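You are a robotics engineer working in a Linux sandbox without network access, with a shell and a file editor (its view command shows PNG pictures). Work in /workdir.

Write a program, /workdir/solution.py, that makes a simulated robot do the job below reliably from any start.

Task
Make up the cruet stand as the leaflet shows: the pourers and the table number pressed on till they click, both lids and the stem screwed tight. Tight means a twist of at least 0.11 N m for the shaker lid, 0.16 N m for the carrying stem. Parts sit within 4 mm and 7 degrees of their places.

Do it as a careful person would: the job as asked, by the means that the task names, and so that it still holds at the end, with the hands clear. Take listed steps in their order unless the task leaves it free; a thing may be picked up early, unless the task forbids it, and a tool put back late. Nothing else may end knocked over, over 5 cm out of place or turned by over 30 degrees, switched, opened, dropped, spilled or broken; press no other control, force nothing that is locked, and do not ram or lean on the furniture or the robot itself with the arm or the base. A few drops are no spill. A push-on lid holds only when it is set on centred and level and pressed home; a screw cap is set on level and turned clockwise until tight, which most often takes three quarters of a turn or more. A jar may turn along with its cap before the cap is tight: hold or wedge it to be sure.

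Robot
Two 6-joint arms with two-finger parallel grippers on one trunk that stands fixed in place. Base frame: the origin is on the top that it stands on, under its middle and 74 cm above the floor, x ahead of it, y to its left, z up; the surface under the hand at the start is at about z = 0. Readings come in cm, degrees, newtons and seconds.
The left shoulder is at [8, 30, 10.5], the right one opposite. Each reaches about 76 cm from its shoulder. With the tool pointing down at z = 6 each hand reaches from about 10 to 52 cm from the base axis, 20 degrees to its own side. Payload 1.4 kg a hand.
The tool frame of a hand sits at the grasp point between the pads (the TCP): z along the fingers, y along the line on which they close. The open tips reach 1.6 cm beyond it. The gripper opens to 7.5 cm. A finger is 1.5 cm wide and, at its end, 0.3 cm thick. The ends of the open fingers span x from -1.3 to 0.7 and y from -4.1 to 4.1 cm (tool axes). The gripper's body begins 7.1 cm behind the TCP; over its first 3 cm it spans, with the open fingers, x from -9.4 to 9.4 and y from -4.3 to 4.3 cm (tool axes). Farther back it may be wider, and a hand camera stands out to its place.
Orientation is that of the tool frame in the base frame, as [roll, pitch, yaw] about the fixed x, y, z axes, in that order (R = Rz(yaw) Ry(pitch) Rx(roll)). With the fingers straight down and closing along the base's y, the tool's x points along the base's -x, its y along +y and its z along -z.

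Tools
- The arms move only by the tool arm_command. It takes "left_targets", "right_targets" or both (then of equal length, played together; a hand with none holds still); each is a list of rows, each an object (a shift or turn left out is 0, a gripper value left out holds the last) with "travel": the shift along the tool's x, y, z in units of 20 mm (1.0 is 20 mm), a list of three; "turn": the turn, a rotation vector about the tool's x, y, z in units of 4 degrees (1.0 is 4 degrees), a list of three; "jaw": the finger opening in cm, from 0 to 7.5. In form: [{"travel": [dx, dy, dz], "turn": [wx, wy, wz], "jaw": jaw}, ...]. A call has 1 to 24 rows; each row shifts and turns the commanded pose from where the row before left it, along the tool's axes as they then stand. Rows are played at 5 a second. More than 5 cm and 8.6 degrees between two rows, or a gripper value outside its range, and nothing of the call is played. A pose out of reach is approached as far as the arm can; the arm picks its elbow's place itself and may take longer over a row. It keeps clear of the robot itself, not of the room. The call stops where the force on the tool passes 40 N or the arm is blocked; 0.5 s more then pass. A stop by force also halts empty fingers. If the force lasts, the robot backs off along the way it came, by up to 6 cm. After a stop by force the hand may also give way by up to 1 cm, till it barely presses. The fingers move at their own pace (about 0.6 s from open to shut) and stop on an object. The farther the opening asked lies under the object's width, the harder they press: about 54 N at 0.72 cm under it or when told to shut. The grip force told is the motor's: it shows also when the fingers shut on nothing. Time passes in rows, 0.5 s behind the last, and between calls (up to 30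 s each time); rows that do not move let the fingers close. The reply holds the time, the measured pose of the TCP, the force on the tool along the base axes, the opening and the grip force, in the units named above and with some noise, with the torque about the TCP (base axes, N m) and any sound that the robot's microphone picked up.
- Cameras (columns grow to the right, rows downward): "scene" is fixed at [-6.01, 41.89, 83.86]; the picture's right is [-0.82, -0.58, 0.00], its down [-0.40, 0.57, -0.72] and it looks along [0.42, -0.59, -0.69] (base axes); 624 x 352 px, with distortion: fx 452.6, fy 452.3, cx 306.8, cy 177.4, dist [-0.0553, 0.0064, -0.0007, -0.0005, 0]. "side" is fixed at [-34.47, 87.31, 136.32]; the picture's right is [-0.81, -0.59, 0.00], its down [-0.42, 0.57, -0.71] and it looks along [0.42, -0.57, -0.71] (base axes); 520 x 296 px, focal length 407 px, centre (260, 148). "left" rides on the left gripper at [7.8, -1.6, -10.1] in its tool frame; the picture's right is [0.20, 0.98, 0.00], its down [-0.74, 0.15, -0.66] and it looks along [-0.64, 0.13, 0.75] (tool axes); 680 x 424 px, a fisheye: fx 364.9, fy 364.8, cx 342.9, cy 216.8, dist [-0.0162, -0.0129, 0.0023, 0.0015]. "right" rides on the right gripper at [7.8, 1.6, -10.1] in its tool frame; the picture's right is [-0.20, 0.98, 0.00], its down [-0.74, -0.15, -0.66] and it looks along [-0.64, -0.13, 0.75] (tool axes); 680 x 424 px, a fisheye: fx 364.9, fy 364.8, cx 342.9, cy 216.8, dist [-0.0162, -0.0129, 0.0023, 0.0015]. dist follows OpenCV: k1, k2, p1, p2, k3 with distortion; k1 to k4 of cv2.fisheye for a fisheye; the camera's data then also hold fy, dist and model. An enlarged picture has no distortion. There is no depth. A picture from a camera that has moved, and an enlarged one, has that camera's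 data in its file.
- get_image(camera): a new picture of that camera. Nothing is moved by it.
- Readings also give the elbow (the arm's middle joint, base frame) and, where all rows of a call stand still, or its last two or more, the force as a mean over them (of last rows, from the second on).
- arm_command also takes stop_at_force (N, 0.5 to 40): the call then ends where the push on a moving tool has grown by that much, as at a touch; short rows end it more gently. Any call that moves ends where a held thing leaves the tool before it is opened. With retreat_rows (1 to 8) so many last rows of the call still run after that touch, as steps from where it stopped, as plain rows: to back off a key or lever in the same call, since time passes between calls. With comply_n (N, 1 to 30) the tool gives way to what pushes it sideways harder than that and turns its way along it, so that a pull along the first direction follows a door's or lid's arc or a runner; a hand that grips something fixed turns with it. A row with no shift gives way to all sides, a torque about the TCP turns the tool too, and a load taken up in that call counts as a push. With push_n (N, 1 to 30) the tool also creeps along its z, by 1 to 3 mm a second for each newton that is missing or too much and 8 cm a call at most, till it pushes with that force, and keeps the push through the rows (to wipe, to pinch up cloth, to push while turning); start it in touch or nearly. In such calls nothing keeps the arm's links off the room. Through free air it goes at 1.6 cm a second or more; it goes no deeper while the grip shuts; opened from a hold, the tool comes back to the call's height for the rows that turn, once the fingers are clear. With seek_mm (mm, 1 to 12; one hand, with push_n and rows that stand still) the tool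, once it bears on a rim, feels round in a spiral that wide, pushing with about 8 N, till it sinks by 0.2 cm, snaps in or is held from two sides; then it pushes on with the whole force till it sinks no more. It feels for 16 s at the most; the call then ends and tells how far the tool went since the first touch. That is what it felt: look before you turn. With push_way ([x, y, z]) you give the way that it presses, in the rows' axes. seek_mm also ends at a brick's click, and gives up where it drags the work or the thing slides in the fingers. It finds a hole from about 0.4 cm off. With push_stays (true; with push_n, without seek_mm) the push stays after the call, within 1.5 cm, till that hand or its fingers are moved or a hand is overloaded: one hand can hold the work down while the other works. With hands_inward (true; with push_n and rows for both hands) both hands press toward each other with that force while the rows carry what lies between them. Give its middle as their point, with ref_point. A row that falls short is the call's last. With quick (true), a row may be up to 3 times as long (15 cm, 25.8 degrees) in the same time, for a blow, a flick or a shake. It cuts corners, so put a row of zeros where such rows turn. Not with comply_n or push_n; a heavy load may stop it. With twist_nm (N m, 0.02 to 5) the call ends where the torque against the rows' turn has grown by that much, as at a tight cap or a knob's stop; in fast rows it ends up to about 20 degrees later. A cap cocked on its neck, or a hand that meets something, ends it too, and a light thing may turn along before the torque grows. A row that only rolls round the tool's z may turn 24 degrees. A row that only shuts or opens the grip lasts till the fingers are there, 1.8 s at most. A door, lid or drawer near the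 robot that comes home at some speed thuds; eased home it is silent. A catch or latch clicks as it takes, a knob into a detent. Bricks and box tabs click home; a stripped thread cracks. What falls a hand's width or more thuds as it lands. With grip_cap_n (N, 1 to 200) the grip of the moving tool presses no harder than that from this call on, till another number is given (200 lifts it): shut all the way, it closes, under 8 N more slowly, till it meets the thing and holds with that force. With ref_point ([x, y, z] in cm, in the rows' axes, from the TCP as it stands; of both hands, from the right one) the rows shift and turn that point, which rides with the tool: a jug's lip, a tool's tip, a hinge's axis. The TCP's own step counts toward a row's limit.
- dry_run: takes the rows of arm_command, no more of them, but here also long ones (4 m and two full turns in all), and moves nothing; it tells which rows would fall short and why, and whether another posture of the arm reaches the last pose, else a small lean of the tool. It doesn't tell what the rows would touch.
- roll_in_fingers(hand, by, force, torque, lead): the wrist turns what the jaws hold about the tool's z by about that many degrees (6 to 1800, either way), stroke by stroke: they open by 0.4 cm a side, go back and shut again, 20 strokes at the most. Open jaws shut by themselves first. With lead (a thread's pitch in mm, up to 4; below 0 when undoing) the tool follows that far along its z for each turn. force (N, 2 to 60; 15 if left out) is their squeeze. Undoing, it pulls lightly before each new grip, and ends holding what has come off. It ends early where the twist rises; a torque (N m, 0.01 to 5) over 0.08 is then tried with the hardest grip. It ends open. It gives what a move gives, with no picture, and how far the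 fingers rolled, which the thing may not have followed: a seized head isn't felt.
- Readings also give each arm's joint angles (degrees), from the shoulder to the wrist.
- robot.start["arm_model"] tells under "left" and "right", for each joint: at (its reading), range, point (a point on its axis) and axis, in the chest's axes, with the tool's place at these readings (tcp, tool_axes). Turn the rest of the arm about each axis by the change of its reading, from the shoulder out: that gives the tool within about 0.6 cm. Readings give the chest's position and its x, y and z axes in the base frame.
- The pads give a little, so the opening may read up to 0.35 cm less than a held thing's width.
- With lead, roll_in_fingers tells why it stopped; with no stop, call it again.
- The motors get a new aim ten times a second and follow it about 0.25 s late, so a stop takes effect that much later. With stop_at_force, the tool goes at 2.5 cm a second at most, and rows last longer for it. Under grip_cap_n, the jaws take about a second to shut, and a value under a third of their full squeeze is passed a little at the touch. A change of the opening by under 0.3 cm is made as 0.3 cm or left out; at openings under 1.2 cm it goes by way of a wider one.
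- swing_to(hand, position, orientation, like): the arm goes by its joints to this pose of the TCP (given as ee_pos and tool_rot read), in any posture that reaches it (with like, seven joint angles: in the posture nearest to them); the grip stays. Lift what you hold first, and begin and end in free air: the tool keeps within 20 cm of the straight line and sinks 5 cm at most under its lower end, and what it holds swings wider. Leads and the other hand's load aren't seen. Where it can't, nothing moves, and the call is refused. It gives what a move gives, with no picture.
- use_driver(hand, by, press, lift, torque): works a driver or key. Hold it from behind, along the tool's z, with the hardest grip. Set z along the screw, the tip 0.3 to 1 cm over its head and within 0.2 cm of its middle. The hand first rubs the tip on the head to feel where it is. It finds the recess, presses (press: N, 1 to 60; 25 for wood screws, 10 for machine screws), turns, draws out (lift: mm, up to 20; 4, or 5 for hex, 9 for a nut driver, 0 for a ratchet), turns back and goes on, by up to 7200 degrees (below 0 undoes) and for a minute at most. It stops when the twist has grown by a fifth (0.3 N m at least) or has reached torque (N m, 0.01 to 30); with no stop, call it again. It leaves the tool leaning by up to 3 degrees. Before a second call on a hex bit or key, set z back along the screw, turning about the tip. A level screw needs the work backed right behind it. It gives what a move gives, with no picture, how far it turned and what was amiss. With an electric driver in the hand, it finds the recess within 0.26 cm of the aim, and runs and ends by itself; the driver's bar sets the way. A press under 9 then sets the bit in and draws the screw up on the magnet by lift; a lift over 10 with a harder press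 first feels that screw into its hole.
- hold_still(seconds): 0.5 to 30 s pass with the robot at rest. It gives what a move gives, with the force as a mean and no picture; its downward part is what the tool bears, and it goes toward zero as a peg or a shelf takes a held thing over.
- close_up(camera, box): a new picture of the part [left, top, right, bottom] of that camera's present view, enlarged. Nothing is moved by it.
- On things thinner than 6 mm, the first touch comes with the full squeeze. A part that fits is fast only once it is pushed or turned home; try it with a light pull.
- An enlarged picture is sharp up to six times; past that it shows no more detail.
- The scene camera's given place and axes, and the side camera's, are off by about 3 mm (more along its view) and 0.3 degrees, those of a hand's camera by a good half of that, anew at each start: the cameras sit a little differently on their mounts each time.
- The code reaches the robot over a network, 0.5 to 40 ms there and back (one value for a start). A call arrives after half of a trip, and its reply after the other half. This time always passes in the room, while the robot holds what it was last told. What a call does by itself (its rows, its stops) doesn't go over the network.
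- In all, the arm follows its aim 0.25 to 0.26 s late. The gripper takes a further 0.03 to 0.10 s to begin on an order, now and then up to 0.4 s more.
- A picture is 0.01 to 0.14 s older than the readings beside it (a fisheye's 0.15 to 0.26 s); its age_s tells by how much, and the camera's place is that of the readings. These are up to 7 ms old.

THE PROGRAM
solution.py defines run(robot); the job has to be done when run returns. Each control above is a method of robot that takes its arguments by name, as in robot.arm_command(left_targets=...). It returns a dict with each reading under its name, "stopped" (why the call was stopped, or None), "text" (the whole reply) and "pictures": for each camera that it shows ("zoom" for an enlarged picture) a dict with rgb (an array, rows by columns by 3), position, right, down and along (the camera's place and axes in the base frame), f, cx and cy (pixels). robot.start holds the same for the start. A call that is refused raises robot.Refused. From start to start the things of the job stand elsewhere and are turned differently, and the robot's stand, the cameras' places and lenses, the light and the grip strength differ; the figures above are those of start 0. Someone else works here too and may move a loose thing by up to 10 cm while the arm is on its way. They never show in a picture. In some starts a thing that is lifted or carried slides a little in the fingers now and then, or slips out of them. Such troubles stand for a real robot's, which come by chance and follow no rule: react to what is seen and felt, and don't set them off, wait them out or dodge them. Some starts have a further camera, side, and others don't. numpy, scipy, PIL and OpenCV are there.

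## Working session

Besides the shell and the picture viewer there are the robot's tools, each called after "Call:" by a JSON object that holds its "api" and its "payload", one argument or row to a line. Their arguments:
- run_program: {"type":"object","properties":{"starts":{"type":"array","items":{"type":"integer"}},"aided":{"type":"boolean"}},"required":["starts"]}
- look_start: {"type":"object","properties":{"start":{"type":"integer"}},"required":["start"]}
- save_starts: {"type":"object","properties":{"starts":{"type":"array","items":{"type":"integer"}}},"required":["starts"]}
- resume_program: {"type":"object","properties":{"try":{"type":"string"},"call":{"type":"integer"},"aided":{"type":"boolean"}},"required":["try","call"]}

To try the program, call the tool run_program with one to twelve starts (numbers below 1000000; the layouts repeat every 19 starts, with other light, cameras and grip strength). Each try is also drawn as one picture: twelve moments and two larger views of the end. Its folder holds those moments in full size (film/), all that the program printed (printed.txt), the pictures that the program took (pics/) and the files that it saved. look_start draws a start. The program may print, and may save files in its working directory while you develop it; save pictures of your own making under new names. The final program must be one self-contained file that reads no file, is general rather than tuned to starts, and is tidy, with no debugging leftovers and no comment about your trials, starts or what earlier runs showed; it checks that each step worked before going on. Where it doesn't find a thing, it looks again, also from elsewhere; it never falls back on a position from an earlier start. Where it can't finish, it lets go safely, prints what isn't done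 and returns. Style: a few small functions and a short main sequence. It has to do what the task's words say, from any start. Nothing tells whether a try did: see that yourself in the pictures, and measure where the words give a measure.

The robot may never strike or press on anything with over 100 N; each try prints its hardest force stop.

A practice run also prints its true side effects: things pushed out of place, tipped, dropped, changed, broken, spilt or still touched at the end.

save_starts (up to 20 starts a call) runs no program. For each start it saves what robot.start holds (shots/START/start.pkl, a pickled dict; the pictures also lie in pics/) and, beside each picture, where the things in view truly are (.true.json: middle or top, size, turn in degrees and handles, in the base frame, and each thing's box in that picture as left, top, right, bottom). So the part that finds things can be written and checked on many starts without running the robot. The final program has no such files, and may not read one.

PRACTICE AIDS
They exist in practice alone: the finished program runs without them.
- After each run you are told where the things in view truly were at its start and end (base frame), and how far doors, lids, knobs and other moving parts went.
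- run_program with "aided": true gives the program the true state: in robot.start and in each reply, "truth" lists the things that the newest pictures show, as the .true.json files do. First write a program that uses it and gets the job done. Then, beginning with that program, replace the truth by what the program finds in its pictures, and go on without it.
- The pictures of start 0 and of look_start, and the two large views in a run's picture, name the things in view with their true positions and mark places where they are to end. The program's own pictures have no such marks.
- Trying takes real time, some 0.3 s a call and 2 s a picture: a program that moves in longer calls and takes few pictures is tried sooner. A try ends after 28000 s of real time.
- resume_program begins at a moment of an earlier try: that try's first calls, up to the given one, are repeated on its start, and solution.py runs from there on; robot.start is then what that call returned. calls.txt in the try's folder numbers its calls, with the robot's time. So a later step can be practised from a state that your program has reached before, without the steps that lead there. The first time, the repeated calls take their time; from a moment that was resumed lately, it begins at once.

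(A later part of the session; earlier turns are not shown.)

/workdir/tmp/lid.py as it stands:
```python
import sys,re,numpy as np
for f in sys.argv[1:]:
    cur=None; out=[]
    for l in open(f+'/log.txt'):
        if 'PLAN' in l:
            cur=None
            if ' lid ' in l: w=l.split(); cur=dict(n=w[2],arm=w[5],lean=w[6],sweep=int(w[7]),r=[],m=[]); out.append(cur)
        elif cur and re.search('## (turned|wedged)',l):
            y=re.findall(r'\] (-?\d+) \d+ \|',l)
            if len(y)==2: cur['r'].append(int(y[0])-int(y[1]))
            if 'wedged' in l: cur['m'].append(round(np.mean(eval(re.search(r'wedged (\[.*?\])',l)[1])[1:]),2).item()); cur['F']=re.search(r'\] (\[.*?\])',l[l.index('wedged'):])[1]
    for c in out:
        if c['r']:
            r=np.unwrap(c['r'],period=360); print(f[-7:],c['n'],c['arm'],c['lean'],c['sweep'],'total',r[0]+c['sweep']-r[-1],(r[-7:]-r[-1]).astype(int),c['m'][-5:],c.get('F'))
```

```bash
cd /workdir/runs; for d in 022_*; do echo -n "${d#*start}: "; grep -E 'TROUBLE' $d/log.txt | sed -E 's/\|[0-9]+\] TROUBLE the//' | tr '\n' ';'; echo -n " snaps $(grep -c snap $d/log.txt) other sounds: $(grep -o "'heard': '[^']*'" $d/log.txt | grep -v snap | sort | uniq -c | tr -d '\n')"; echo; done; python3 ../tmp/lid.py 022_* | awk '{printf "%s ", $7} END {print ""}'; python3 ../tmp/lid.py 022_* | sed -E 's/.*\] (\[[^]]*\]) \[[^]]*\]$/\1/' | tr '\n' ' '; echo; for d in 022_start{95,126,115}; do grep "## turned" $d/log.txt | grep "17\|8.6\|8\.7" | awk '/torque/' | cut -c1-260 | head -3; done
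```

```text
101:  snaps 3 other sounds: 
108:  snaps 3 other sounds: 
113:  snaps 3 other sounds: 
115: [28 second pourer is not where it was; snaps 3 other sounds: 
118:  snaps 3 other sounds: 
119:  snaps 3 other sounds: 
124: [992 table number did not go into its place; snaps 3 other sounds: 
125:  snaps 3 other sounds: 
126:  snaps 3 other sounds: 
129:  snaps 3 other sounds: 
131:  snaps 3 other sounds: 
95: [133 stem did not go into its place;[887 right arm was stopped: out of reach; snaps 3 other sounds: 
541 541 542 542 540 544 542 541 543 542 541 542 543 542 542 541 541 542 542 541 543 542 542 541 
[0.02, 0.12, 0.16] [0.01, 0.14, 0.14] [0.07, 0.2, 0.2] [0.1, 0.1, 0.2, 0.22, 0.22] [-0.0, 0.17, 0.17] [0.06, 0.13, 0.11, 0.12, 0.11] [0.04, 0.15, 0.16] [0.05, 0.1, 0.16, 0.17, 0.17] [0.08, 0.18, 0.18] [0.01, 0.08, 0.12, 0.1, 0.13] [0.06, 0.16, 0.18] [0.04, 0.07, 0.16, 0.2, 0.19] [0.06, 0.11, 0.17, 0.12] [0.04, 0.09, 0.12, 0.21, 0.17] [0.06, 0.2, 0.2] [0.03, 0.09, 0.14, 0.16, 0.13] [0.03, 0.11, 0.11] [0.08, 0.14, 0.19] [0.11, 0.16, 0.16] [0.07, 0.1, 0.14, 0.15, 0.16] [0.02, 0.16, 0.21] [0.02, 0.16, 0.16] [0.11, 0.17, 0.19] [0.07, 0.16, 0.13] 
[242|469]   ## turned stopped in row 18 (right hand): the torque grew by the amount asked; the commanded pose is now the measured one [4.5, 4.6, 4.3] [-0.2, 0.41, -0.14] z 12.92 2.62 [41.1, -22.5, 8.6] -37 0 | [38.2, -22.6, 1.3] -89 0 | [ 0.53  0.66 -0.06] til
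[250|481]   ## turned stopped in row 3 (right hand): the torque grew by the amount asked; the commanded pose is now the measured one [-1.1, -1.3, 0.5] [0.19, -0.03, 0.15] z 12.70 2.65 [41.2, -22.5, 8.6] -38 0 | [38.2, -22.6, 1.3] -89 0 | [ 0.43  0.65 -0.06] ti
[202|414]   ## turned stopped in row 16 (right hand): the torque grew by the amount asked; the commanded pose is now the measured one [3.6, 0.5, 2.8] [0.19, -0.11, 0.11] z 13.75 2.69 [41.2, -22.5, 8.6] -10 0 | [38.2, -22.6, 1.3] -89 0 | [-1.11  0.23 -0.08] til
[210|426]   ## turned stopped in row 3 (right hand): the torque grew by the amount asked; the commanded pose is now the measured one [0.2, 0.8, -0.5] [0.21, -0.04, -0.1] z 14.09 2.62 [41.2, -22.5, 8.6] -10 0 | [38.2, -22.6, 1.3] -89 0 | [-1.11  0.23 -0.07] til
[226|450]   ## turned stopped in row 3 (right hand): the torque grew by the amount asked; the commanded pose is now the measured one [-3.4, -0.1, -0.1] [-0.15, -0.23, -0.22] z 12.70 2.68 [41.1, -22.6, 8.6] -30 0 | [38.1, -22.6, 1.3] -91 0 | [ 0.7   0.39 -0.01]
[234|460]   ## turned stopped in row 5 (right hand): the torque grew by the amount asked; the commanded pose is now the measured one [-0.3, 0.1, 0.1] [0.19, -0.04, -0.11] z 12.74 2.68 [41.1, -22.6, 8.6] -35 0 | [38.1, -22.6, 1.3] -91 0 | [ 0.7   0.38 -0.05] ti
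```

```bash
cd /workdir; ls; cat build.sh; wc -l src/*; ls runs | tail -30
```

```text
__pycache__
build.sh
dev
mont.py
pics
runs
shots
solution.py
src
start0
tmp
#!/bin/bash
# usage: build.sh extra.py...   (dev build)
cd /workdir/src; cat m1_geo.py dbg.py m[2-9]_*.py "$@" > ../solution.py
   82 src/dbg.py
  144 src/m1_geo.py
  152 src/m2_shapes.py
  189 src/m3_see.py
  338 src/m4_world.py
  247 src/m5_plan.py
  198 src/m6_find.py
  257 src/m7_hands.py
  128 src/m8_task.py
   51 src/x1.py
   53 src/x_resume.py
 1839 total
020_start87
020_start88
020_start89
020_start91
020_start92
020_start93
021_start101
021_start102
021_start104
021_start105
021_start108
021_start109
021_start110
021_start111
021_start113
021_start95
021_start97
021_start98
022_start101
022_start108
022_start113
022_start115
022_start118
022_start119
022_start124
022_start125
022_start126
022_start129
022_start131
022_start95
```

```bash
cd /workdir; cat src/m1_geo.py src/dbg.py src/m2_shapes.py
```

```text
"""Make up a cruet stand with two arms.

One Kalman filter holds the poses of all things and cameras and the errors of both arms. It is fed by fitting the
outlines of the parts' models to pictures. Grasps and paths are planned against the same models.
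Lengths are in cm, angles in degrees, poses are 4 x 4 matrices, and every part's frame sits at its foot, z up.
"""
import itertools
import re
from collections import namedtuple
from contextlib import suppress
from copy import copy
from functools import partial

import cv2
import numpy as np
from scipy.ndimage import maximum_filter
from scipy.sparse.csgraph import dijkstra
from scipy.spatial.distance import cdist
from scipy.spatial.transform import Rotation


class Trouble(Exception):
    """A step did not work."""


class Missing(Trouble):
    """A thing is not where it was thought to be."""

    def __init__(self, thing):
        super().__init__(f'the {thing.name} is not where it was')
        thing.misses = 9


# ---------------------------------------------------------------- geometry

inv = np.linalg.inv
length = partial(np.linalg.norm, axis=-1)
X, Y, Z = np.eye(3)
RANDOM = np.random.default_rng(0)


def unit(v):
    return v / (length(v)[..., None] + 1e-12)


def frame(axes, at=(0, 0, 0)):
    T = np.zeros(np.broadcast_shapes(np.shape(axes)[:-2], np.shape(at)[:-1]) + (4, 4))
    T[..., :3, :3], T[..., :3, 3], T[..., 3, 3] = axes, at, 1
    return T


def pose(turn=(0, 0, 0), at=(0, 0, 0)):
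    axes = Rotation.from_rotvec(np.reshape(turn, (-1, 3)), degrees=True).as_matrix()
    return frame(axes.reshape(np.shape(turn) + (3,)), at)


def shift(x=0.0, y=0.0, z=0.0):
    return frame(np.eye(3), np.stack(np.broadcast_arrays(x, y, z), -1))


def spin(axis, angle):
    return pose(np.multiply.outer(angle, axis))


def nudge(T, step):
    return T @ pose(step[..., :3], step[..., 3:])


def change(A, B):
    """The turn and shift, in A's axes, that take A to B."""
    D = inv(A) @ B
    turn = Rotation.from_matrix(D[..., :3, :3].reshape(-1, 3, 3)).as_rotvec(degrees=True)
    return np.concatenate([turn.reshape(D.shape[:-2] + (3,)), D[..., :3, 3]], -1)


def spaced(poses):
    """The poses after the first, with more put in where two lie farther apart than a row may go."""
    steps = change(poses[:-1], poses[1:])
    counts = np.maximum(length(steps[:, :3]) / 8, length(steps[:, 3:]) / 4.5).astype(int) + 1
    return np.concatenate([nudge(T, np.arange(1, n + 1)[:, None] / n * step) for T, step, n in zip(poses, steps, counts)])


def apply(T, points):
    return np.asarray(points) @ np.swapaxes(T[..., :3, :3], -1, -2) + (T[:3, 3] if T.ndim == 2 else T[..., None, :3, 3])


def adjoint(T):
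    """Maps a small turn and shift in T's own axes to the frame that T is given in."""
    R = T[:3, :3]
    return np.block([[R, np.zeros((3, 3))], [np.radians(np.cross(T[:3, 3], R.T).T), R]])


def tilt(T):
    return np.degrees(np.arccos(np.clip(T[..., 2, 2], -1, 1)))


def lying(T):
    return 45 < tilt(T) < 135


def heading(v):
    return np.degrees(np.arctan2(v[..., 1], v[..., 0]))


def leaning(yaw, lean):
    """A tool whose fingers point down, leant towards the compass direction yaw."""
    return spin(Z, yaw) @ spin(Y, 180 - np.asarray(lean))


# ---------------------------------------------------------------- kinematics

LINKS = np.array([[0, 0, 0], [2, 0, 0], [0, 0, 26.4], [24.5, 0, 6], [7.4, 0, 0], [0, 0, 0]])
AXES = np.array([Z, Y, Y, Y, Z, X])
FLANGE = pose(90 * Y, (16.63, 0, -4.4))
LOW = np.array([-115, -88, -62, -88, -88, -118])
HIGH = np.array([115, 118, 85, 88, 88, 118])


def forward(base, q):
    """Frames of the six links and of the tool."""
    frames = [shift(*base)]
    for i in range(6):
        frames.append(frames[-1] @ pose(q[..., i, None] * AXES[i], LINKS[i]))
    return frames[1:] + [frames[-1] @ FLANGE]


def inverse(base, T):
    """Joint angles for tool poses; the arm is stretched where they lie out of reach."""
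    T = T @ inv(FLANGE)
    wrist, d = T[..., :3, 3] - base, T[..., :3, 0]
    out = unit(wrist * [1, 1, 0])
    across = np.cross(Z, out)
    pitch = np.arctan2(-d[..., 2], np.sum(d * out, -1))
    r = length(wrist[..., :2]) - LINKS[1, 0] - LINKS[4, 0] * np.cos(pitch)
    z = wrist[..., 2] + LINKS[4, 0] * np.sin(pitch)
    a, b, c = length(LINKS[2]), length(LINKS[3]), np.hypot(r, z)
    upper = np.arctan2(z, r) + np.arccos(np.clip((a * a + c * c - b * b) / (2 * a * c), -1, 1))
    fore = np.arctan2(z - a * np.sin(upper), r - a * np.cos(upper)) - np.arctan2(LINKS[3, 2], LINKS[3, 0])
    top = np.sin(pitch)[..., None] * out + np.cos(pitch)[..., None] * Z
    roll = np.arctan2(np.sum(T[..., :3, 1] * top, -1), np.sum(T[..., :3, 2] * top, -1))
    return np.degrees(np.stack([np.arctan2(out[..., 1], out[..., 0]), np.pi / 2 - upper, upper - fore - np.pi / 2,
                                pitch + fore, np.arcsin(np.clip(np.sum(d * across, -1), -1, 1)), roll], -1))


import builtins, pickle, time
np.set_printoptions(precision=2, suppress=True, linewidth=200)
class DBG:
    truth = []; n = 0; keep = True; dump = False; last = {}; t = 0; calls = 0; pics = []
    NAMES = {'stand': 'cruet stand base', 'oil': 'small oil cruet', 'vinegar': 'small vinegar cruet', 'salt': 'glazed salt shaker', 'pepper': 'glazed pepper shaker',
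             'holder': 'toothpick holder', 'pourer': 'cruet pourer', 'lid': 'shaker lid', 'stem': 'carrying stem', 'number': 'table number', 'tray': 'cruet tray'}
    @staticmethod
    def log(*a):
        with open('log.txt', 'a') as f: builtins.print(f'[{DBG.calls}|{DBG.t:.0f}]', *a, file=f)
    @staticmethod
    def true(body):
        key = next((k for k in DBG.NAMES if k in body.name.split(' ')), None)
        c = [t for t in DBG.truth if key and t['name'] == DBG.NAMES[key] and 'size' in t]
        if not c: return None
        return min(c, key=lambda t: length(apply(body.T, [0, 0, t['size'][2] / 2]) - t['centre']))
    @staticmethod
    def err(body):
        t = DBG.true(body)
        return '' if t is None else '%s tilt %.0f/%s' % (np.round(apply(body.T, [0, 0, t['size'][2] / 2]) - t['centre'], 2), tilt(body.T), t['tilt'])
    @staticmethod
    def looked(room, camera, p, bodies, found, seen, u):
        DBG.n += 1
        DBG.log('look', DBG.n, camera.name, '|u|=%.1f' % length(u), ' '.join('%s:%.2f/%d' % (b.name.replace(' ', '_') or 'f', f, s) for b, f, s in zip(bodies, found, seen) if s > 3))
        if DBG.keep:
            b, placed, others, balls = room.stage(camera, p)
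            R = p.render(placed + others, balls)
            if DBG.dump: pickle.dump(({**p.__dict__, 'rgb': p.rgb.astype(np.uint8), 'tints': None}, [(x.name, T) for x, (_, T) in zip(b, placed)], [T for _, T in others], balls), open('d%03d.pkl' % DBG.n, 'wb'))
            im = (255 * (p.rgb[:, :, ::-1] / 255) ** .7).astype(np.uint8).copy()
            for m, T in placed:
                for x in p.outline(m, T, R)[1]: cv2.circle(im, tuple(np.rint(x * 16).astype(int).tolist()), 11, (255, 255, 0), -1, cv2.LINE_AA, 4)
            cv2.imwrite('v%03d_%s.jpg' % (DBG.n, camera.name), im, [1, 88])
    @staticmethod
    def located(thing, q, T):
        b = copy(thing); b.parent, b.local = None, T
        others = [a for a, B in DBG.best if length(middle(thing.shape, B) - middle(thing.shape, T)) > 3]
        t = DBG.true(b)
        DBG.log('located', thing.name, '%.2f/%.2f' % (q, max(others + [0])), DBG.err(b) or T[:3, 3], 'axis %.0f' % heading(T[:3, 2]) if tilt(T) > 45 else 'yaw %.0f' % heading(T[:3, 0]), t and t['yaw'])
    @staticmethod
    def show(tag, arm, *parts):
        DBG.log('  ##', tag, arm.reply[arm.name+'_force'], arm.reply[arm.name+'_moment'], 'z %.2f' % arm.given[2,3], arm.jaw, *['%s %d %d |' % (t['centre'], t['yaw'], t['tilt']) for p in parts if (t := DBG.true(p))], DBG.err(parts[0]))
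    @staticmethod
    def save(room, thing, views, area):
        for v in views:
            if not hasattr(v.picture, 'id'):
                v.picture.id = DBG.saved = getattr(DBG, 'saved', 0) + 1
                pickle.dump(({**v.picture.__dict__, 'rgb': v.picture.rgb.astype(np.uint8), 'tints': None, 'hues': None}, v.back, [(0 if m is PALM else 1 if m is FINGERS[1].mesh else -1, T) for m, T in v.hands], v.balls), open('p%03d.pkl' % DBG.saved, 'wb'))
        with open('spots.pkl', 'ab') as f: pickle.dump((thing.name, [v.picture.id for v in views], area, [(t.name, t.T) for t in room.things], DBG.truth), f)
    @staticmethod
    def trouble(room, trouble):
        DBG.log('TROUBLE', trouble)
        with open('troubles.pkl', 'ab') as f: pickle.dump((DBG.calls, str(trouble), [(t.name, t.T, t.parent.name) for t in room.things], [(a.q, a.jaw) for a in room.arms], DBG.truth), f)
    @staticmethod
    def final(room):
        things = DBG.things
        room.snap(room.scene, things['stand'].T[:3, 3] + 6 * Z, 16)
        for camera in room.cameras: room.snap(camera)
        S = DBG.true(things['stand'])
        if S: DBG.log('FINAL', S['centre'], S['yaw'], *['\n   %s %s' % (p.name, (t := DBG.true(p)) and (apply(inv(shift(*S['centre'][:2]) @ spin(Z, S['yaw'] + 90)), t['centre']).round(1), t['yaw'] - S['yaw'], t['tilt'])) for p, _ in steps(things)])
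    @staticmethod
    def wrap(robot):
        class W:
            def __getattr__(s, k):
                f = getattr(robot, k)
                if not callable(f) or k == 'Refused': return f
                def g(**kw):
                    r = f(**kw); DBG.calls += 1
                    if r.get('truth'):
                        names = {t['name'] for t in r['truth']}
                        DBG.truth = r['truth'] + [t for t in DBG.truth if t['name'] not in names or (t['name'] in ('cruet tray', 'cruet pourer', 'shaker lid') and sum(u['name'] == t['name'] for u in r['truth']) < 2 and all(length(np.subtract(t['centre'], u['centre'])) > 2.5 for u in r['truth'] if u['name'] == t['name']))][:14]
                    DBG.t = r.get('time', DBG.t)
                    if k not in ('get_image', 'close_up'):
                        extra = {a: v for a, v in r.items() if not a.startswith(('left_', 'right_', 'chest')) and a not in ('text', 'truth', 'pictures', 'time') and v is not None and 'joints allow' not in a and not a.startswith(('stops so', 'stopped in'))}
                        opts = {a: v for a, v in kw.items() if not a.endswith('targets') and a != 'push_way'}
                        if extra or set(opts) - {'grip_cap_n'}:
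                            h = 'left' if 'left_targets' in kw else 'right'
                            DBG.log('  call', h[0], opts, 'pos', r.get(h + '_ee_pos'), 'F', r.get(h + '_force'), 'M', r.get(h + '_moment'), extra)
                    return r
                return g
        DBG.truth = robot.start.get('truth', [])
        return W()


# ---------------------------------------------------------------- models of the things

# How the logarithms of red, green and blue change when a thing of that colour is entered across its outline.
# Zeros stand for a change either way. Plain things only hide others.
COLOURS = dict(dict.fromkeys(['plain', 'steel', 'plate', 'glaze', 'paper', 'hand'], (0, 0, 0)),
               yellow=(.5, .5, -1), red=(1, -1, 0), green=(-1, 1, 0), white=(.33, .33, .33), black=(-.33, -.33, -.33),
               wood=(.6, -1, -.3), tray=(0, -.3, -.7))
POLARITY = np.array(list(COLOURS.values()), np.float32)
BACKDROPS = np.isin([*COLOURS, 'table'], ['tray', 'paper', 'table'])
# How much redder and bluer than green each hue is, in logarithms. All colours but these and wood are greys.
HUES = dict(grey=(0, .02), tray=(.17, -.18), red=(.6, 0), green=(-.35, -.4), yellow=(.18, -.9))
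HUE_OF = np.array([list(HUES).index(name if name in HUES else 'tray' if name == 'wood' else 'grey')
                   for name in [*COLOURS, 'table']])

Mesh = namedtuple('Mesh', 'quads normals quad_colours edges edge_colours')
Solid = namedtuple('Solid', 'radius low high x y half_x half_y wall', defaults=(0, 0, 0, 0, None))
Grip = namedtuple('Grip', 'height depth width yaws', defaults=[np.arange(0, 360, 15)])
# A shape's tilts are those at which it may rest, with how likely each is; its turns are the span of distinct yaws.
Shape = namedtuple('Shape', 'mesh solids grip tilts turns socket', defaults=(None, {0: 1}, 360, None))
STANDING = {0: 1, 90: .7}


def loft(colour, rings, T=np.eye(4), step=0.5):
    """Faces and edges of the surface through anticlockwise rings, listed from the bottom over the outside to the top."""
    rings = apply(T, rings)
    V = np.concatenate([np.linspace(a, b, int(length(b - a).max() / step) + 1, endpoint=False)
                        for a, b in zip(rings, rings[1:])] + [rings[-1:]])
    W = np.roll(V, -1, 1)
    quads = np.stack([V[:-1], W[:-1], W[1:], V[1:]], 2)
    n = unit(np.cross(quads[:, :, 2] - quads[:, :, 0], quads[:, :, 3] - quads[:, :, 1]))
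    edges = np.concatenate([np.stack([V[1:-1], W[1:-1], n[:-1], n[1:]], 2).reshape(-1, 4, 3),
                            np.stack([V[:-1], V[1:], n, np.roll(n, 1, 1)], 2).reshape(-1, 4, 3)])
    edges = edges[(length(edges[:, 0] - edges[:, 1]) > 1e-3) & (np.sum(edges[:, 2] * edges[:, 3], 1) < .99999)]
    c = list(COLOURS).index(colour)
    return Mesh(quads.reshape(-1, 4, 3), n.reshape(-1, 3), np.full(n[..., 0].size, c), edges, np.full(len(edges), c))


def lathe(colour, profile, T=np.eye(4), sides=32):
    a = np.arange(sides) * 2 * np.pi / sides
    circle = np.c_[np.cos(a), np.sin(a), 0 * a] * 2 / (1 + np.cos(np.pi / sides))
    return loft(colour, [r * circle + z * Z for r, z in profile], T)


def ring(colour, inner, outer, low, high, at):
    return lathe(colour, [(inner, low), (outer, low), (outer, high), (inner, high), (inner, low)], shift(*at))


def slab(colour, half_x, half_y, profile, T=np.eye(4), step=0.5):
    """A rectangle swept with a profile of (corner radius, height); a radius of None closes the surface."""
    corners = np.array([[1, 1], [-1, 1], [-1, -1], [1, -1], [1, 1]]) * [half_x, half_y]
    centres, angles = [], []
    for k, (a, b) in enumerate(zip(corners, corners[1:])):
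        side = np.linspace(a, b, int(length(b - a) / step) + 1, endpoint=False)
        centres += [a] * 6 + list(side)
        angles += list(np.linspace(k, k + 1, 6, endpoint=False)) + [k + 1] * len(side)
    centres, angles = np.c_[centres, np.zeros(len(centres))], np.array(angles) * np.pi / 2
    outward = np.c_[np.cos(angles), np.sin(angles), 0 * angles]
    return loft(colour, [(0 * centres if r is None else centres + r * outward) + z * Z for r, z in profile], T, 2 * step)


def merge(*meshes):
    return Mesh(*map(np.concatenate, zip(*meshes)))


def cruet(colour):
    profile = [(0, 0), (2.21, 0), (2.4, .21), (2.4, 6.1), (2.14, 7.2), (1.6, 8), (1.28, 8.8), (1.15, 9.6), (1.15, 10.6),
               (.85, 10.6), (.85, 8), (0, 8)]
    solids = [Solid(2.4, 0, 7.3), Solid(1.7, 0, 8.7), Solid(1.15, 0, 10.6)]
    return Shape(lathe(colour, profile), solids, Grip(5.2, .3, 4.8), STANDING, 0)


def shaker(colour):
    profile = [(0, 0), (1.72, 0), (1.9, .21), (1.9, 4.6), (1.7, 5), (1.42, 5.01), (1.42, 6), (1.2, 6), (1.2, 5), (0, 5)]
    return Shape(lathe(colour, profile), [Solid(1.9, 0, 5), Solid(1.45, 0, 6)], Grip(3.4, .8, 3.8), STANDING, 0)


def socket(radius, height):
    return Shape(ring('plain', radius - .35, radius, 0, height, (0, 0)), [Solid(radius, 0, height)])


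def finger(side):
    """A finger whose pad lies in the plane y = 0."""
    sections = [(-6.3, .5, -9.4, .2, 2.6), (-5.1, .5, -9.4, .2, 2.6), (-3.4, .75, -5.5, .2, 1.6), (-2, .7, -3.75, .17, 1.1),
                (-1, .7, -2.65, .04, .7), (1.56, .67, -.52, 0, .27)]
    rings = []
    for z, front, back, inner, outer in sections:
        low, high = sorted([side * inner, side * outer])
        corners = np.array([[front, low, z], [front, high, z], [back, high, z], [back, low, z], [front, low, z]])
        rings.append(np.concatenate([np.linspace(a, b, n, endpoint=False)
                                     for a, b, n in zip(corners, corners[1:], (2, 10, 2, 10))]))
    return loft('hand', rings + [0 * rings[-1] + rings[-1].mean(0)])


RINGS = dict(yellow=(3, 6.2, 2.55), red=(3, -6.2, 2.55), white=(-3.8, 6.2, 2.05), black=(-3.8, -6.2, 2.05),
             green=(-4, 0, 1.75))
STUD = (3, 0)
STAND = Shape(
    merge(slab('plate', 4.1, 7.1, [(None, 0), (2, .3), (2.9, .3), (2.9, .9), (None, .9)]),
          lathe('steel', [(1.1, .9), (1.1, 1.3), (.3, 1.3), (.3, 2.6), (0, 2.6)], shift(*STUD), 20),
          *[ring(colour, r, r + .35, .9, 2.5, (x, y)) for colour, (x, y, r) in RINGS.items()]),
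    [Solid(2.9, 0, .9, 0, 0, 4.1, 7.1), Solid(.3, 0, 2.6, *STUD)]
    + [Solid(r + .17, 0, 2.5, x, y, wall=.17) for x, y, r in RINGS.values()])
HOLDER = Shape(
    merge(lathe('green', [(0, 0), (1.45, 0), (1.6, .2), (1.6, 4.4), (1.27, 4.4), (1.27, 3), (0, 3)]),
          lathe('plain', [(0, 3), (1.15, 3), (1.15, 6.5), (0, 6.5)], sides=12)),
    [Solid(1.6, 0, 4.4), Solid(1.2, 0, 6.6)], Grip(3.6, .8, 3.2), STANDING, 0)
LID = Shape(
    lathe('steel', [(0, 0), (1.9, 0), (1.9, 1), (1.76, 1.4), (1.53, 1.7), (.8, 1.87), (0, 1.9)]),
    [Solid(1.9, 0, 1.9)], Grip(.85, 1.2, 3.8), {0: 1, 180: .7}, 0)
STEM = Shape(
    merge(lathe('steel', [(0, 0), (1.15, 0), (1.15, 1.9), (.49, 2.45), (.49, 9.9)]),
          lathe('wood', [(0, 9.9), (1.05, 9.9), (1.4, 10.4), (1.4, 12.7), (1.05, 13.1), (0, 13.1)]),
          lathe('steel', [(.38, 13.1), (.38, 14.1), (.25, 14.3), (0, 14.3)], sides=20)),
    [Solid(1.15, 0, 2.2), Solid(.5, 0, 14.3), Solid(1.4, 9.9, 13.1)], Grip(11.5, .3, 2.8), STANDING, 0,
    socket(1.5, 1.8))
POURER = Shape(
    merge(lathe('black', [(0, 0), (.65, 0), (.76, .3), (.76, 1.45), (1.25, 1.451), (1.25, 2.45), (0, 2.5)]),
          lathe('steel', [(.26, 2.5), (.26, 4.2)], sides=16), lathe('plain', [(.26, 4.2), (.7, 5.5), (0, 5.6)], sides=8)),
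    [Solid(.76, 0, 2), Solid(1.25, 1.45, 2.5), Solid(.7, 2, 5.6)], Grip(2.5, 1.1, 2.5), {0: 1, 90: .9}, 0,
    socket(1.2, 1.3))
NUMBER = Shape(
    merge(lathe('red', [(0, 0), (1.2, 0), (1.2, 1.5), (.9, 1.64), (0, 1.64)]),
          slab('red', .16, 2.15, [(None, 1.64), (.05, 1.64), (.05, 5), (None, 5)])),
    [Solid(1.2, 0, 1.6), Solid(.05, 1.6, 5, 0, 0, .16, 2.15)], Grip(2.3, 1.15, 4.4, np.array([0, 180])), {0: 1, 105: 1})
TRAY = Shape(slab('tray', 14.3, 11.8, [(None, 0), (1.7, 0), (1.7, .95), (.5, .4), (None, .4)], step=1),
             [Solid(1.7, 0, .4, 0, 0, 14.3, 11.8), Solid(1.5, 0, .8, 0, 0, 14.3, 11.8, .2)], turns=180)
LEAFLET = Shape(slab('paper', .1, 21.1, [(None, 0), (.02, 0), (.02, 30.5), (None, 30.5)], step=1),
                [Solid(.1, 0, 30.5, 4, 0, 4.2, 21)], None, {29: 1}, 50)
KINDS = {'stand': STAND, 'first tray': TRAY, 'second tray': TRAY, 'leaflet': LEAFLET, 'oil cruet': cruet('yellow'),
         'vinegar cruet': cruet('red'), 'toothpick holder': HOLDER, 'table number': NUMBER,
         'pepper shaker': shaker('black'), 'stem': STEM, 'first pourer': POURER, 'second pourer': POURER,
         'salt shaker': shaker('glaze'), 'first lid': LID, 'second lid': LID}
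FINGERS = {side: Shape(finger(side), []) for side in (-1, 1)}
PALM = slab('plain', 1, 4.3, [(None, -8.8), (.1, -8.8), (.1, -5.8), (None, -5.8)], shift(.3))


def row_of_balls(start, end, radius):
    return np.c_[np.linspace(start, end, n := int(length(np.subtract(end, start)) / max(radius, .6)) + 2), [radius] * n]


# Balls (x, y, z, radius) that fill a finger, the rest of the hand, and the links that carry it.
FINGER_BALLS = np.concatenate([row_of_balls((.7 - r, r, z), (back + r, r, z), r) for z, back, r in [
    (1.43, -.6, .15), (.8, -1.3, .21), (0, -2, .27), (-1, -2.7, .36), (-2, -3.8, .55), (-3.4, -5.6, .8),
    (-5.4, -9.4, 1.3)]])
HAND_BALLS = np.concatenate(
    [row_of_balls((x, -3.2, -7.8), (x, 3.2, -7.8), 1.4) for x in (-.7, -3.2, -5.6, -8.1)]
    + [row_of_balls((-4.4, 0, -11), (-4.4, 0, -17), 3.1), row_of_balls((-8.2, -2, -9.8), (-8.2, 2, -9.8), 1.4),
       row_of_balls((-1, 0, -11.5), (7, 0, -11.5), 1.5)])
LINK_BALLS = {0: row_of_balls((0, 0, -7), (0, 0, 0), 5), 1: row_of_balls((0, 0, 0), (0, 0, 26.4), 4.5),
              2: row_of_balls((3, 0, 5), (24.5, 0, 6), 4), 3: row_of_balls((7.4, 0, 0), (7.4, 0, 7), 3.5)}
```

```bash
cd /workdir; cat src/m3_see.py
```

```text
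# ---------------------------------------------------------------- pictures

SKYLINE = 15  # Higher outlines stand against the room's clutter and are not fitted.


class Picture:
    """A picture with its lens. Its colour cast is that of an earlier one, or else of its own bright parts."""

    def __init__(self, data, earlier=None):
        self.rgb = data['rgb'].astype(np.float32)
        logs = np.log(cv2.GaussianBlur(self.rgb, (0, 0), 1.2) + 12)
        chroma, bright = logs[..., ::2] - logs[..., 1:2], logs[..., 1] >= np.percentile(logs[..., 1], 80)
        self.cast = earlier.cast if earlier else np.median(chroma[bright], 0)
        self.hues = np.argmin([length(chroma - (self.cast + hue)) for hue in HUES.values()], 0).astype(np.int8)
        self.tints = (logs @ np.where(POLARITY.any(1)[:, None], POLARITY, .33).T).astype(np.float16)
        self.size = np.array(self.rgb.shape[1::-1])
        self.focal = np.array([data['f'], data.get('fy', data['f'])])
        self.centre = np.array([data['cx'], data['cy']])
        self.model, self.dist = data.get('model'), data.get('dist')
        u, _, vt = np.linalg.svd(np.array([data['right'], data['down'], data['along']]).T)
        self.given = frame(u @ vt, data['position'])

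    def project(self, Q):
        """Pixels of points in the camera's frame."""
        if self.model == 'fisheye':
            r = length(Q[..., :2]) + 1e-9
            angle = np.minimum(np.arctan2(r, Q[..., 2]), 1.4)
            xy = Q[..., :2] * (angle * np.polyval(np.r_[self.dist[::-1], 1], angle ** 2) / r)[..., None]
        else:
            xy = np.clip(Q[..., :2] / np.maximum(Q[..., 2:], 1e-3), -1.5, 1.5)
            if self.model:
                k1, k2, p1, p2, k3 = self.dist
                r2 = np.sum(xy * xy, -1, keepdims=True)
                xy = xy * (np.polyval([k3, k2, k1, 1], r2) + 2 * xy @ [[p2], [p1]]) + r2 * [p2, p1]
        return xy * self.focal + self.centre

    def inside(self, uv, border=0):
        return ((uv > border) & (uv < self.size - 1 - border)).all(-1)

    def pixel(self, uv):
        """Index of the nearest pixels."""
        uv = np.clip(uv + .5, 0, self.size - 1).astype(int)
        return uv[..., 1], uv[..., 0]

    def render(self, placed, balls=np.zeros((0, 4))):
        """Distance and colour per pixel of (mesh, pose) pairs and of balls, all in the camera's frame."""
        outlines, far, colours = [], [], []
        for mesh, T in placed:
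            front = np.sum((inv(T)[:3, 3] - mesh.quads[:, 0]) * mesh.normals, 1) > 0
            Q = apply(T, mesh.quads[front])
            uv = self.project(Q)
            shown = (Q[..., 2].min(1) > 1) & (uv.max(1) > 0).all(1) & (uv.min(1) < self.size).all(1)
            outlines += list(uv[shown])
            far += list(length(Q[shown].mean(1)))
            colours += list(mesh.quad_colours[front][shown])
        balls = balls[balls[:, 2] > balls[:, 3]]
        across = unit(np.cross(balls[:, :3], Y))
        rim = balls[:, None, :3] + 1.1 * balls[:, None, 3:] * np.stack(
            [np.cos(a) * across + np.sin(a) * np.cross(unit(balls[:, :3]), across) for a in np.arange(10) * np.pi / 5], 1)
        outlines += list(self.project(rim))
        far += list(length(balls[:, :3]) - balls[:, 3])
        face = np.full(self.rgb.shape[:2], -1, np.int32)
        for k in np.argsort(far)[::-1].tolist():
            cv2.fillConvexPoly(face, np.rint(outlines[k] * 16).astype(np.int32), k, 8, 4)
        return np.append(far, 1e3)[face], np.array(colours + [0] * len(balls) + [-1])[face]

    def outline(self, mesh, T, rendered=None, top=np.inf):
        """The visible outline of a mesh up to some height: its points, pixels, outward normals, colours and weights."""
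        E = mesh.edges
        middle = (E[:, 0] + E[:, 1]) / 2
        sight = inv(T)[:3, 3] - middle
        keep = (np.sum(sight * E[:, 2], 1) * np.sum(sight * E[:, 3], 1) < 0) & (mesh.edge_colours > 0)
        E, points, colours = E[keep], middle[keep], mesh.edge_colours[keep]
        Q = apply(T, points)
        uv, far = self.project(Q), length(Q)
        along = self.project(apply(T, E[:, 1])) - self.project(apply(T, E[:, 0]))
        normals = unit(along[:, ::-1] * [1, -1])
        outward = self.project(apply(T, points + .01 * (E[:, 2] + E[:, 3]))) - uv
        normals *= np.sign(np.sum(normals * outward, 1))[:, None]
        keep = (Q[:, 2] > 2) & (points[:, 2] < top)
        if rendered:
            depth, colour = rendered
            outer, inner = self.pixel(uv + 2.5 * normals), self.pixel(uv - 1.5 * normals)
            keep &= (self.inside(uv, 6) & (depth[outer] > far - .45) & (depth[inner] > far - 2)
                     & (colour[inner] == colours) & ((colour[outer] != colours) | (depth[outer] > far + 3)))
        return points[keep], uv[keep], normals[keep], colours[keep], np.minimum(length(along)[keep] / 4, 1.5)

    def motion(self, T, points):
        """Pixels that points of a body move per degree and per cm of the body's own turn and shift."""
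        steps = np.concatenate([np.radians(np.cross(np.eye(3)[:, None], points)), np.eye(3)[:, None] + 0 * points])
        return np.moveaxis(self.project(apply(T, points + steps / 1e3)) - self.project(apply(T, points)), 0, -1) * 1e3

    def edges(self, uv, normals, colours, reach):
        """Offsets along the normals, and strengths, of the four likeliest edges of the right colour at each point."""
        offsets = np.arange(-reach - 2, reach + 2.01, .5)
        profile = 0
        for aside in (-1.5, 0, 1.5):
            at = ((uv + aside * normals[:, ::-1] * [1, -1])[:, None] + offsets[:, None] * normals[:, None])
            profile += cv2.remap(self.rgb, at.astype(np.float32), None, cv2.INTER_CUBIC, None, cv2.BORDER_REPLICATE) / 3
        root = np.sqrt(np.maximum(profile, 0) + 12)
        steep = length(profile[:, 2:-6] - profile[:, 6:-2]) / (2 * root[:, 4:-4].mean(2))
        step, polarity = 2 * np.log(root[:, :-8] / root[:, 8:]), POLARITY[colours][:, None]
        agrees = np.sum(step * polarity, 2) / (length(step) * length(polarity) + .02)
        gate = np.where(polarity.any(2), np.clip(4 * agrees, 0, 1), 1)[:, 1:-1]
        a, b, c = steep[:, :-2], steep[:, 1:-1], steep[:, 2:]
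        where = offsets[5:-5] + .5 * np.clip(.5 * (a - c) / np.minimum(a - 2 * b + c, -1e-6), -.5, .5)
        strength = np.where((b > a) & (b >= c), gate * b * b / (b * b + 1.44), 0)
        best = np.argsort(-strength, 1)[:, :4]
        return np.take_along_axis(where, best, 1), np.take_along_axis(strength, best, 1)

    def contrast(self, uv, normals, colours, gap):
        """From -0.3 to 1: how well the colour steps across the outline at each point."""
        inner, outer = [self.tints[self.pixel(uv + side * normals) + (colours,)].astype(np.float32) for side in (-gap, gap)]
        step = inner - outer
        return np.maximum(np.tanh(4 * np.where(POLARITY[colours].any(-1), step, np.abs(step))), -.3) * self.inside(uv)

    def painted(self, mesh, poses, rendered, count=40):
        """At each of some poses that are much alike, from 0 to 1: whether the visible surface of a mesh has its hues,
        and how much of it has them where what is rendered has not."""
        (depth, colour), quads, centres = rendered, mesh.quads, mesh.quads.mean(1)
        facing = np.sum(unit(inv(poses[len(poses) // 2])[:3, 3] - centres) * mesh.normals, 1).clip(0)
        area = length(np.cross(quads[:, 2] - quads[:, 0], quads[:, 3] - quads[:, 1])) * facing * (mesh.quad_colours > 0)
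        some = evenly(area, count)
        Q = apply(poses, centres[some])
        pixel = self.pixel(uv := self.project(Q))
        shown = self.inside(uv) & (depth[pixel] > length(Q) - 1.5)
        right = shown & (self.hues[pixel] == HUE_OF[mesh.quad_colours[some]])
        share = (right.sum(1) + .4) / (shown.sum(1) + 1)
        return np.clip(4 * share - .6, 0, 1), np.mean(right & (self.hues[pixel] != HUE_OF[colour[pixel]]), 1)


def evenly(weights, count):
    """So many indices, spread evenly by weight."""
    return np.searchsorted(np.cumsum(weights), (np.arange(count) + .5) / count * weights.sum())


def search(picture, uv, normals, colours, weights, motion):
    """Try out the main ways in which an outline may be off. Gives the best offset, and what stays free after it."""
    some = RANDOM.choice(len(uv), min(len(uv), 300), False, weights / weights.sum())
    uv, normals, colours, motion = uv[some], normals[some], colours[some], motion[some]
    _, spread, ways = np.linalg.svd(np.concatenate(motion) / np.sqrt(len(uv)), full_matrices=False)
    count = min(np.sum(spread > 1), 8) if spread[0] > 2.5 else 0
    spread, ways = spread[:count], ways[:count]
    best = np.zeros((1, count))
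    if count:
        tries = RANDOM.normal(size=(int(np.clip(300 * spread[0], 1000, 5000)), count)) * 1.4
        for gap in np.geomspace(np.clip(spread[0] / 2, 3.5, 14), 2, 5 + 3 * (spread[0] > 8)):
            moved = uv + np.moveaxis(motion @ ways.T @ tries.T, 2, 0)
            score = picture.contrast(moved, normals, colours, gap).mean(1) - .003 * np.sum(tries ** 2, 1)
            best = tries[np.argsort(-score)[:30]]
            tries = np.r_[best, np.repeat(best, 20, 0) + RANDOM.normal(size=(600, count)) * np.minimum((.6 * gap - .5) / spread, .5)]
    return best[0] @ ways, np.eye(motion.shape[2]) - ways.T * np.maximum(1 - 1.5 / spread, 0) @ ways


def fit(picture, placed, others, balls, root):
    """Fit (mesh, pose) pairs to a picture. Each has seven unknowns, turn, shift and swelling, which are root @ u
    with u of unit variance. Gives u, what the picture tells of it, and each mesh's share of found outline."""
    roots = root.reshape(len(placed), 7, -1)
    u, trust = np.zeros(len(root)), np.ones(len(placed))
    for reach in 0, 8, 5, 4:
        now = [(mesh, nudge(T, (r @ u)[:6])) for (mesh, T), r in zip(placed, roots)]
        rendered = picture.render(now + others, balls)
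        lines = [picture.outline(mesh, T, rendered, SKYLINE) for mesh, T in now]
        motion = np.concatenate([picture.motion(T, line[0]) @ r[:6] for (_, T), line, r in zip(now, lines, roots)])
        _, uv, normals, colours, weights = map(np.concatenate, zip(*lines))
        owner = np.repeat(np.arange(len(lines)), [len(line[0]) for line in lines])
        seen = np.bincount(owner, weights, len(placed))
        if len(uv) < 10:
            return 0 * u, np.zeros_like(root), 0 * seen, 0 * seen
        if reach == 0:
            free = np.eye(len(u))
            for group in [owner >= 0] + [owner == k for k in np.argsort(-seen) if seen[k] > 8]:
                step, rest = search(picture, (uv + motion @ u)[group], normals[group], colours[group], weights[group],
                                    motion[group] @ free)
                u, free = u + free @ step, free @ rest
            continue
        offsets, strengths = picture.edges(uv, normals, colours, reach)
        rows = np.einsum('ij,ijk->ik', normals, motion) + roots[owner, 6]
        offsets += (rows @ u - roots[owner, 6] @ u)[:, None]
        for blur in np.geomspace(reach / 2.5, max(reach / 6, .7), 6):
            likely = strengths * np.exp(-.5 * ((offsets - (rows @ u)[:, None]) / blur) ** 2)
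            share = likely / (likely.sum(1, keepdims=True) + .1) * (weights * trust[owner])[:, None] / (2 * blur) ** 2
            told = rows.T * share.sum(1) @ rows
            u = np.linalg.solve(told + np.eye(len(u)), rows.T @ np.sum(share * offsets, 1))
        found = np.bincount(owner, weights * likely.max(1), len(placed)) / (seen + 1e-6)
        trust = np.clip(found * 10 - 1.2, 0, 1) * np.clip(seen / 10 - .5, 0, 1) if reach < 8 else trust
    return u, told, found * [picture.painted(mesh, T[None], rendered)[0][0] for mesh, T in now], seen
```

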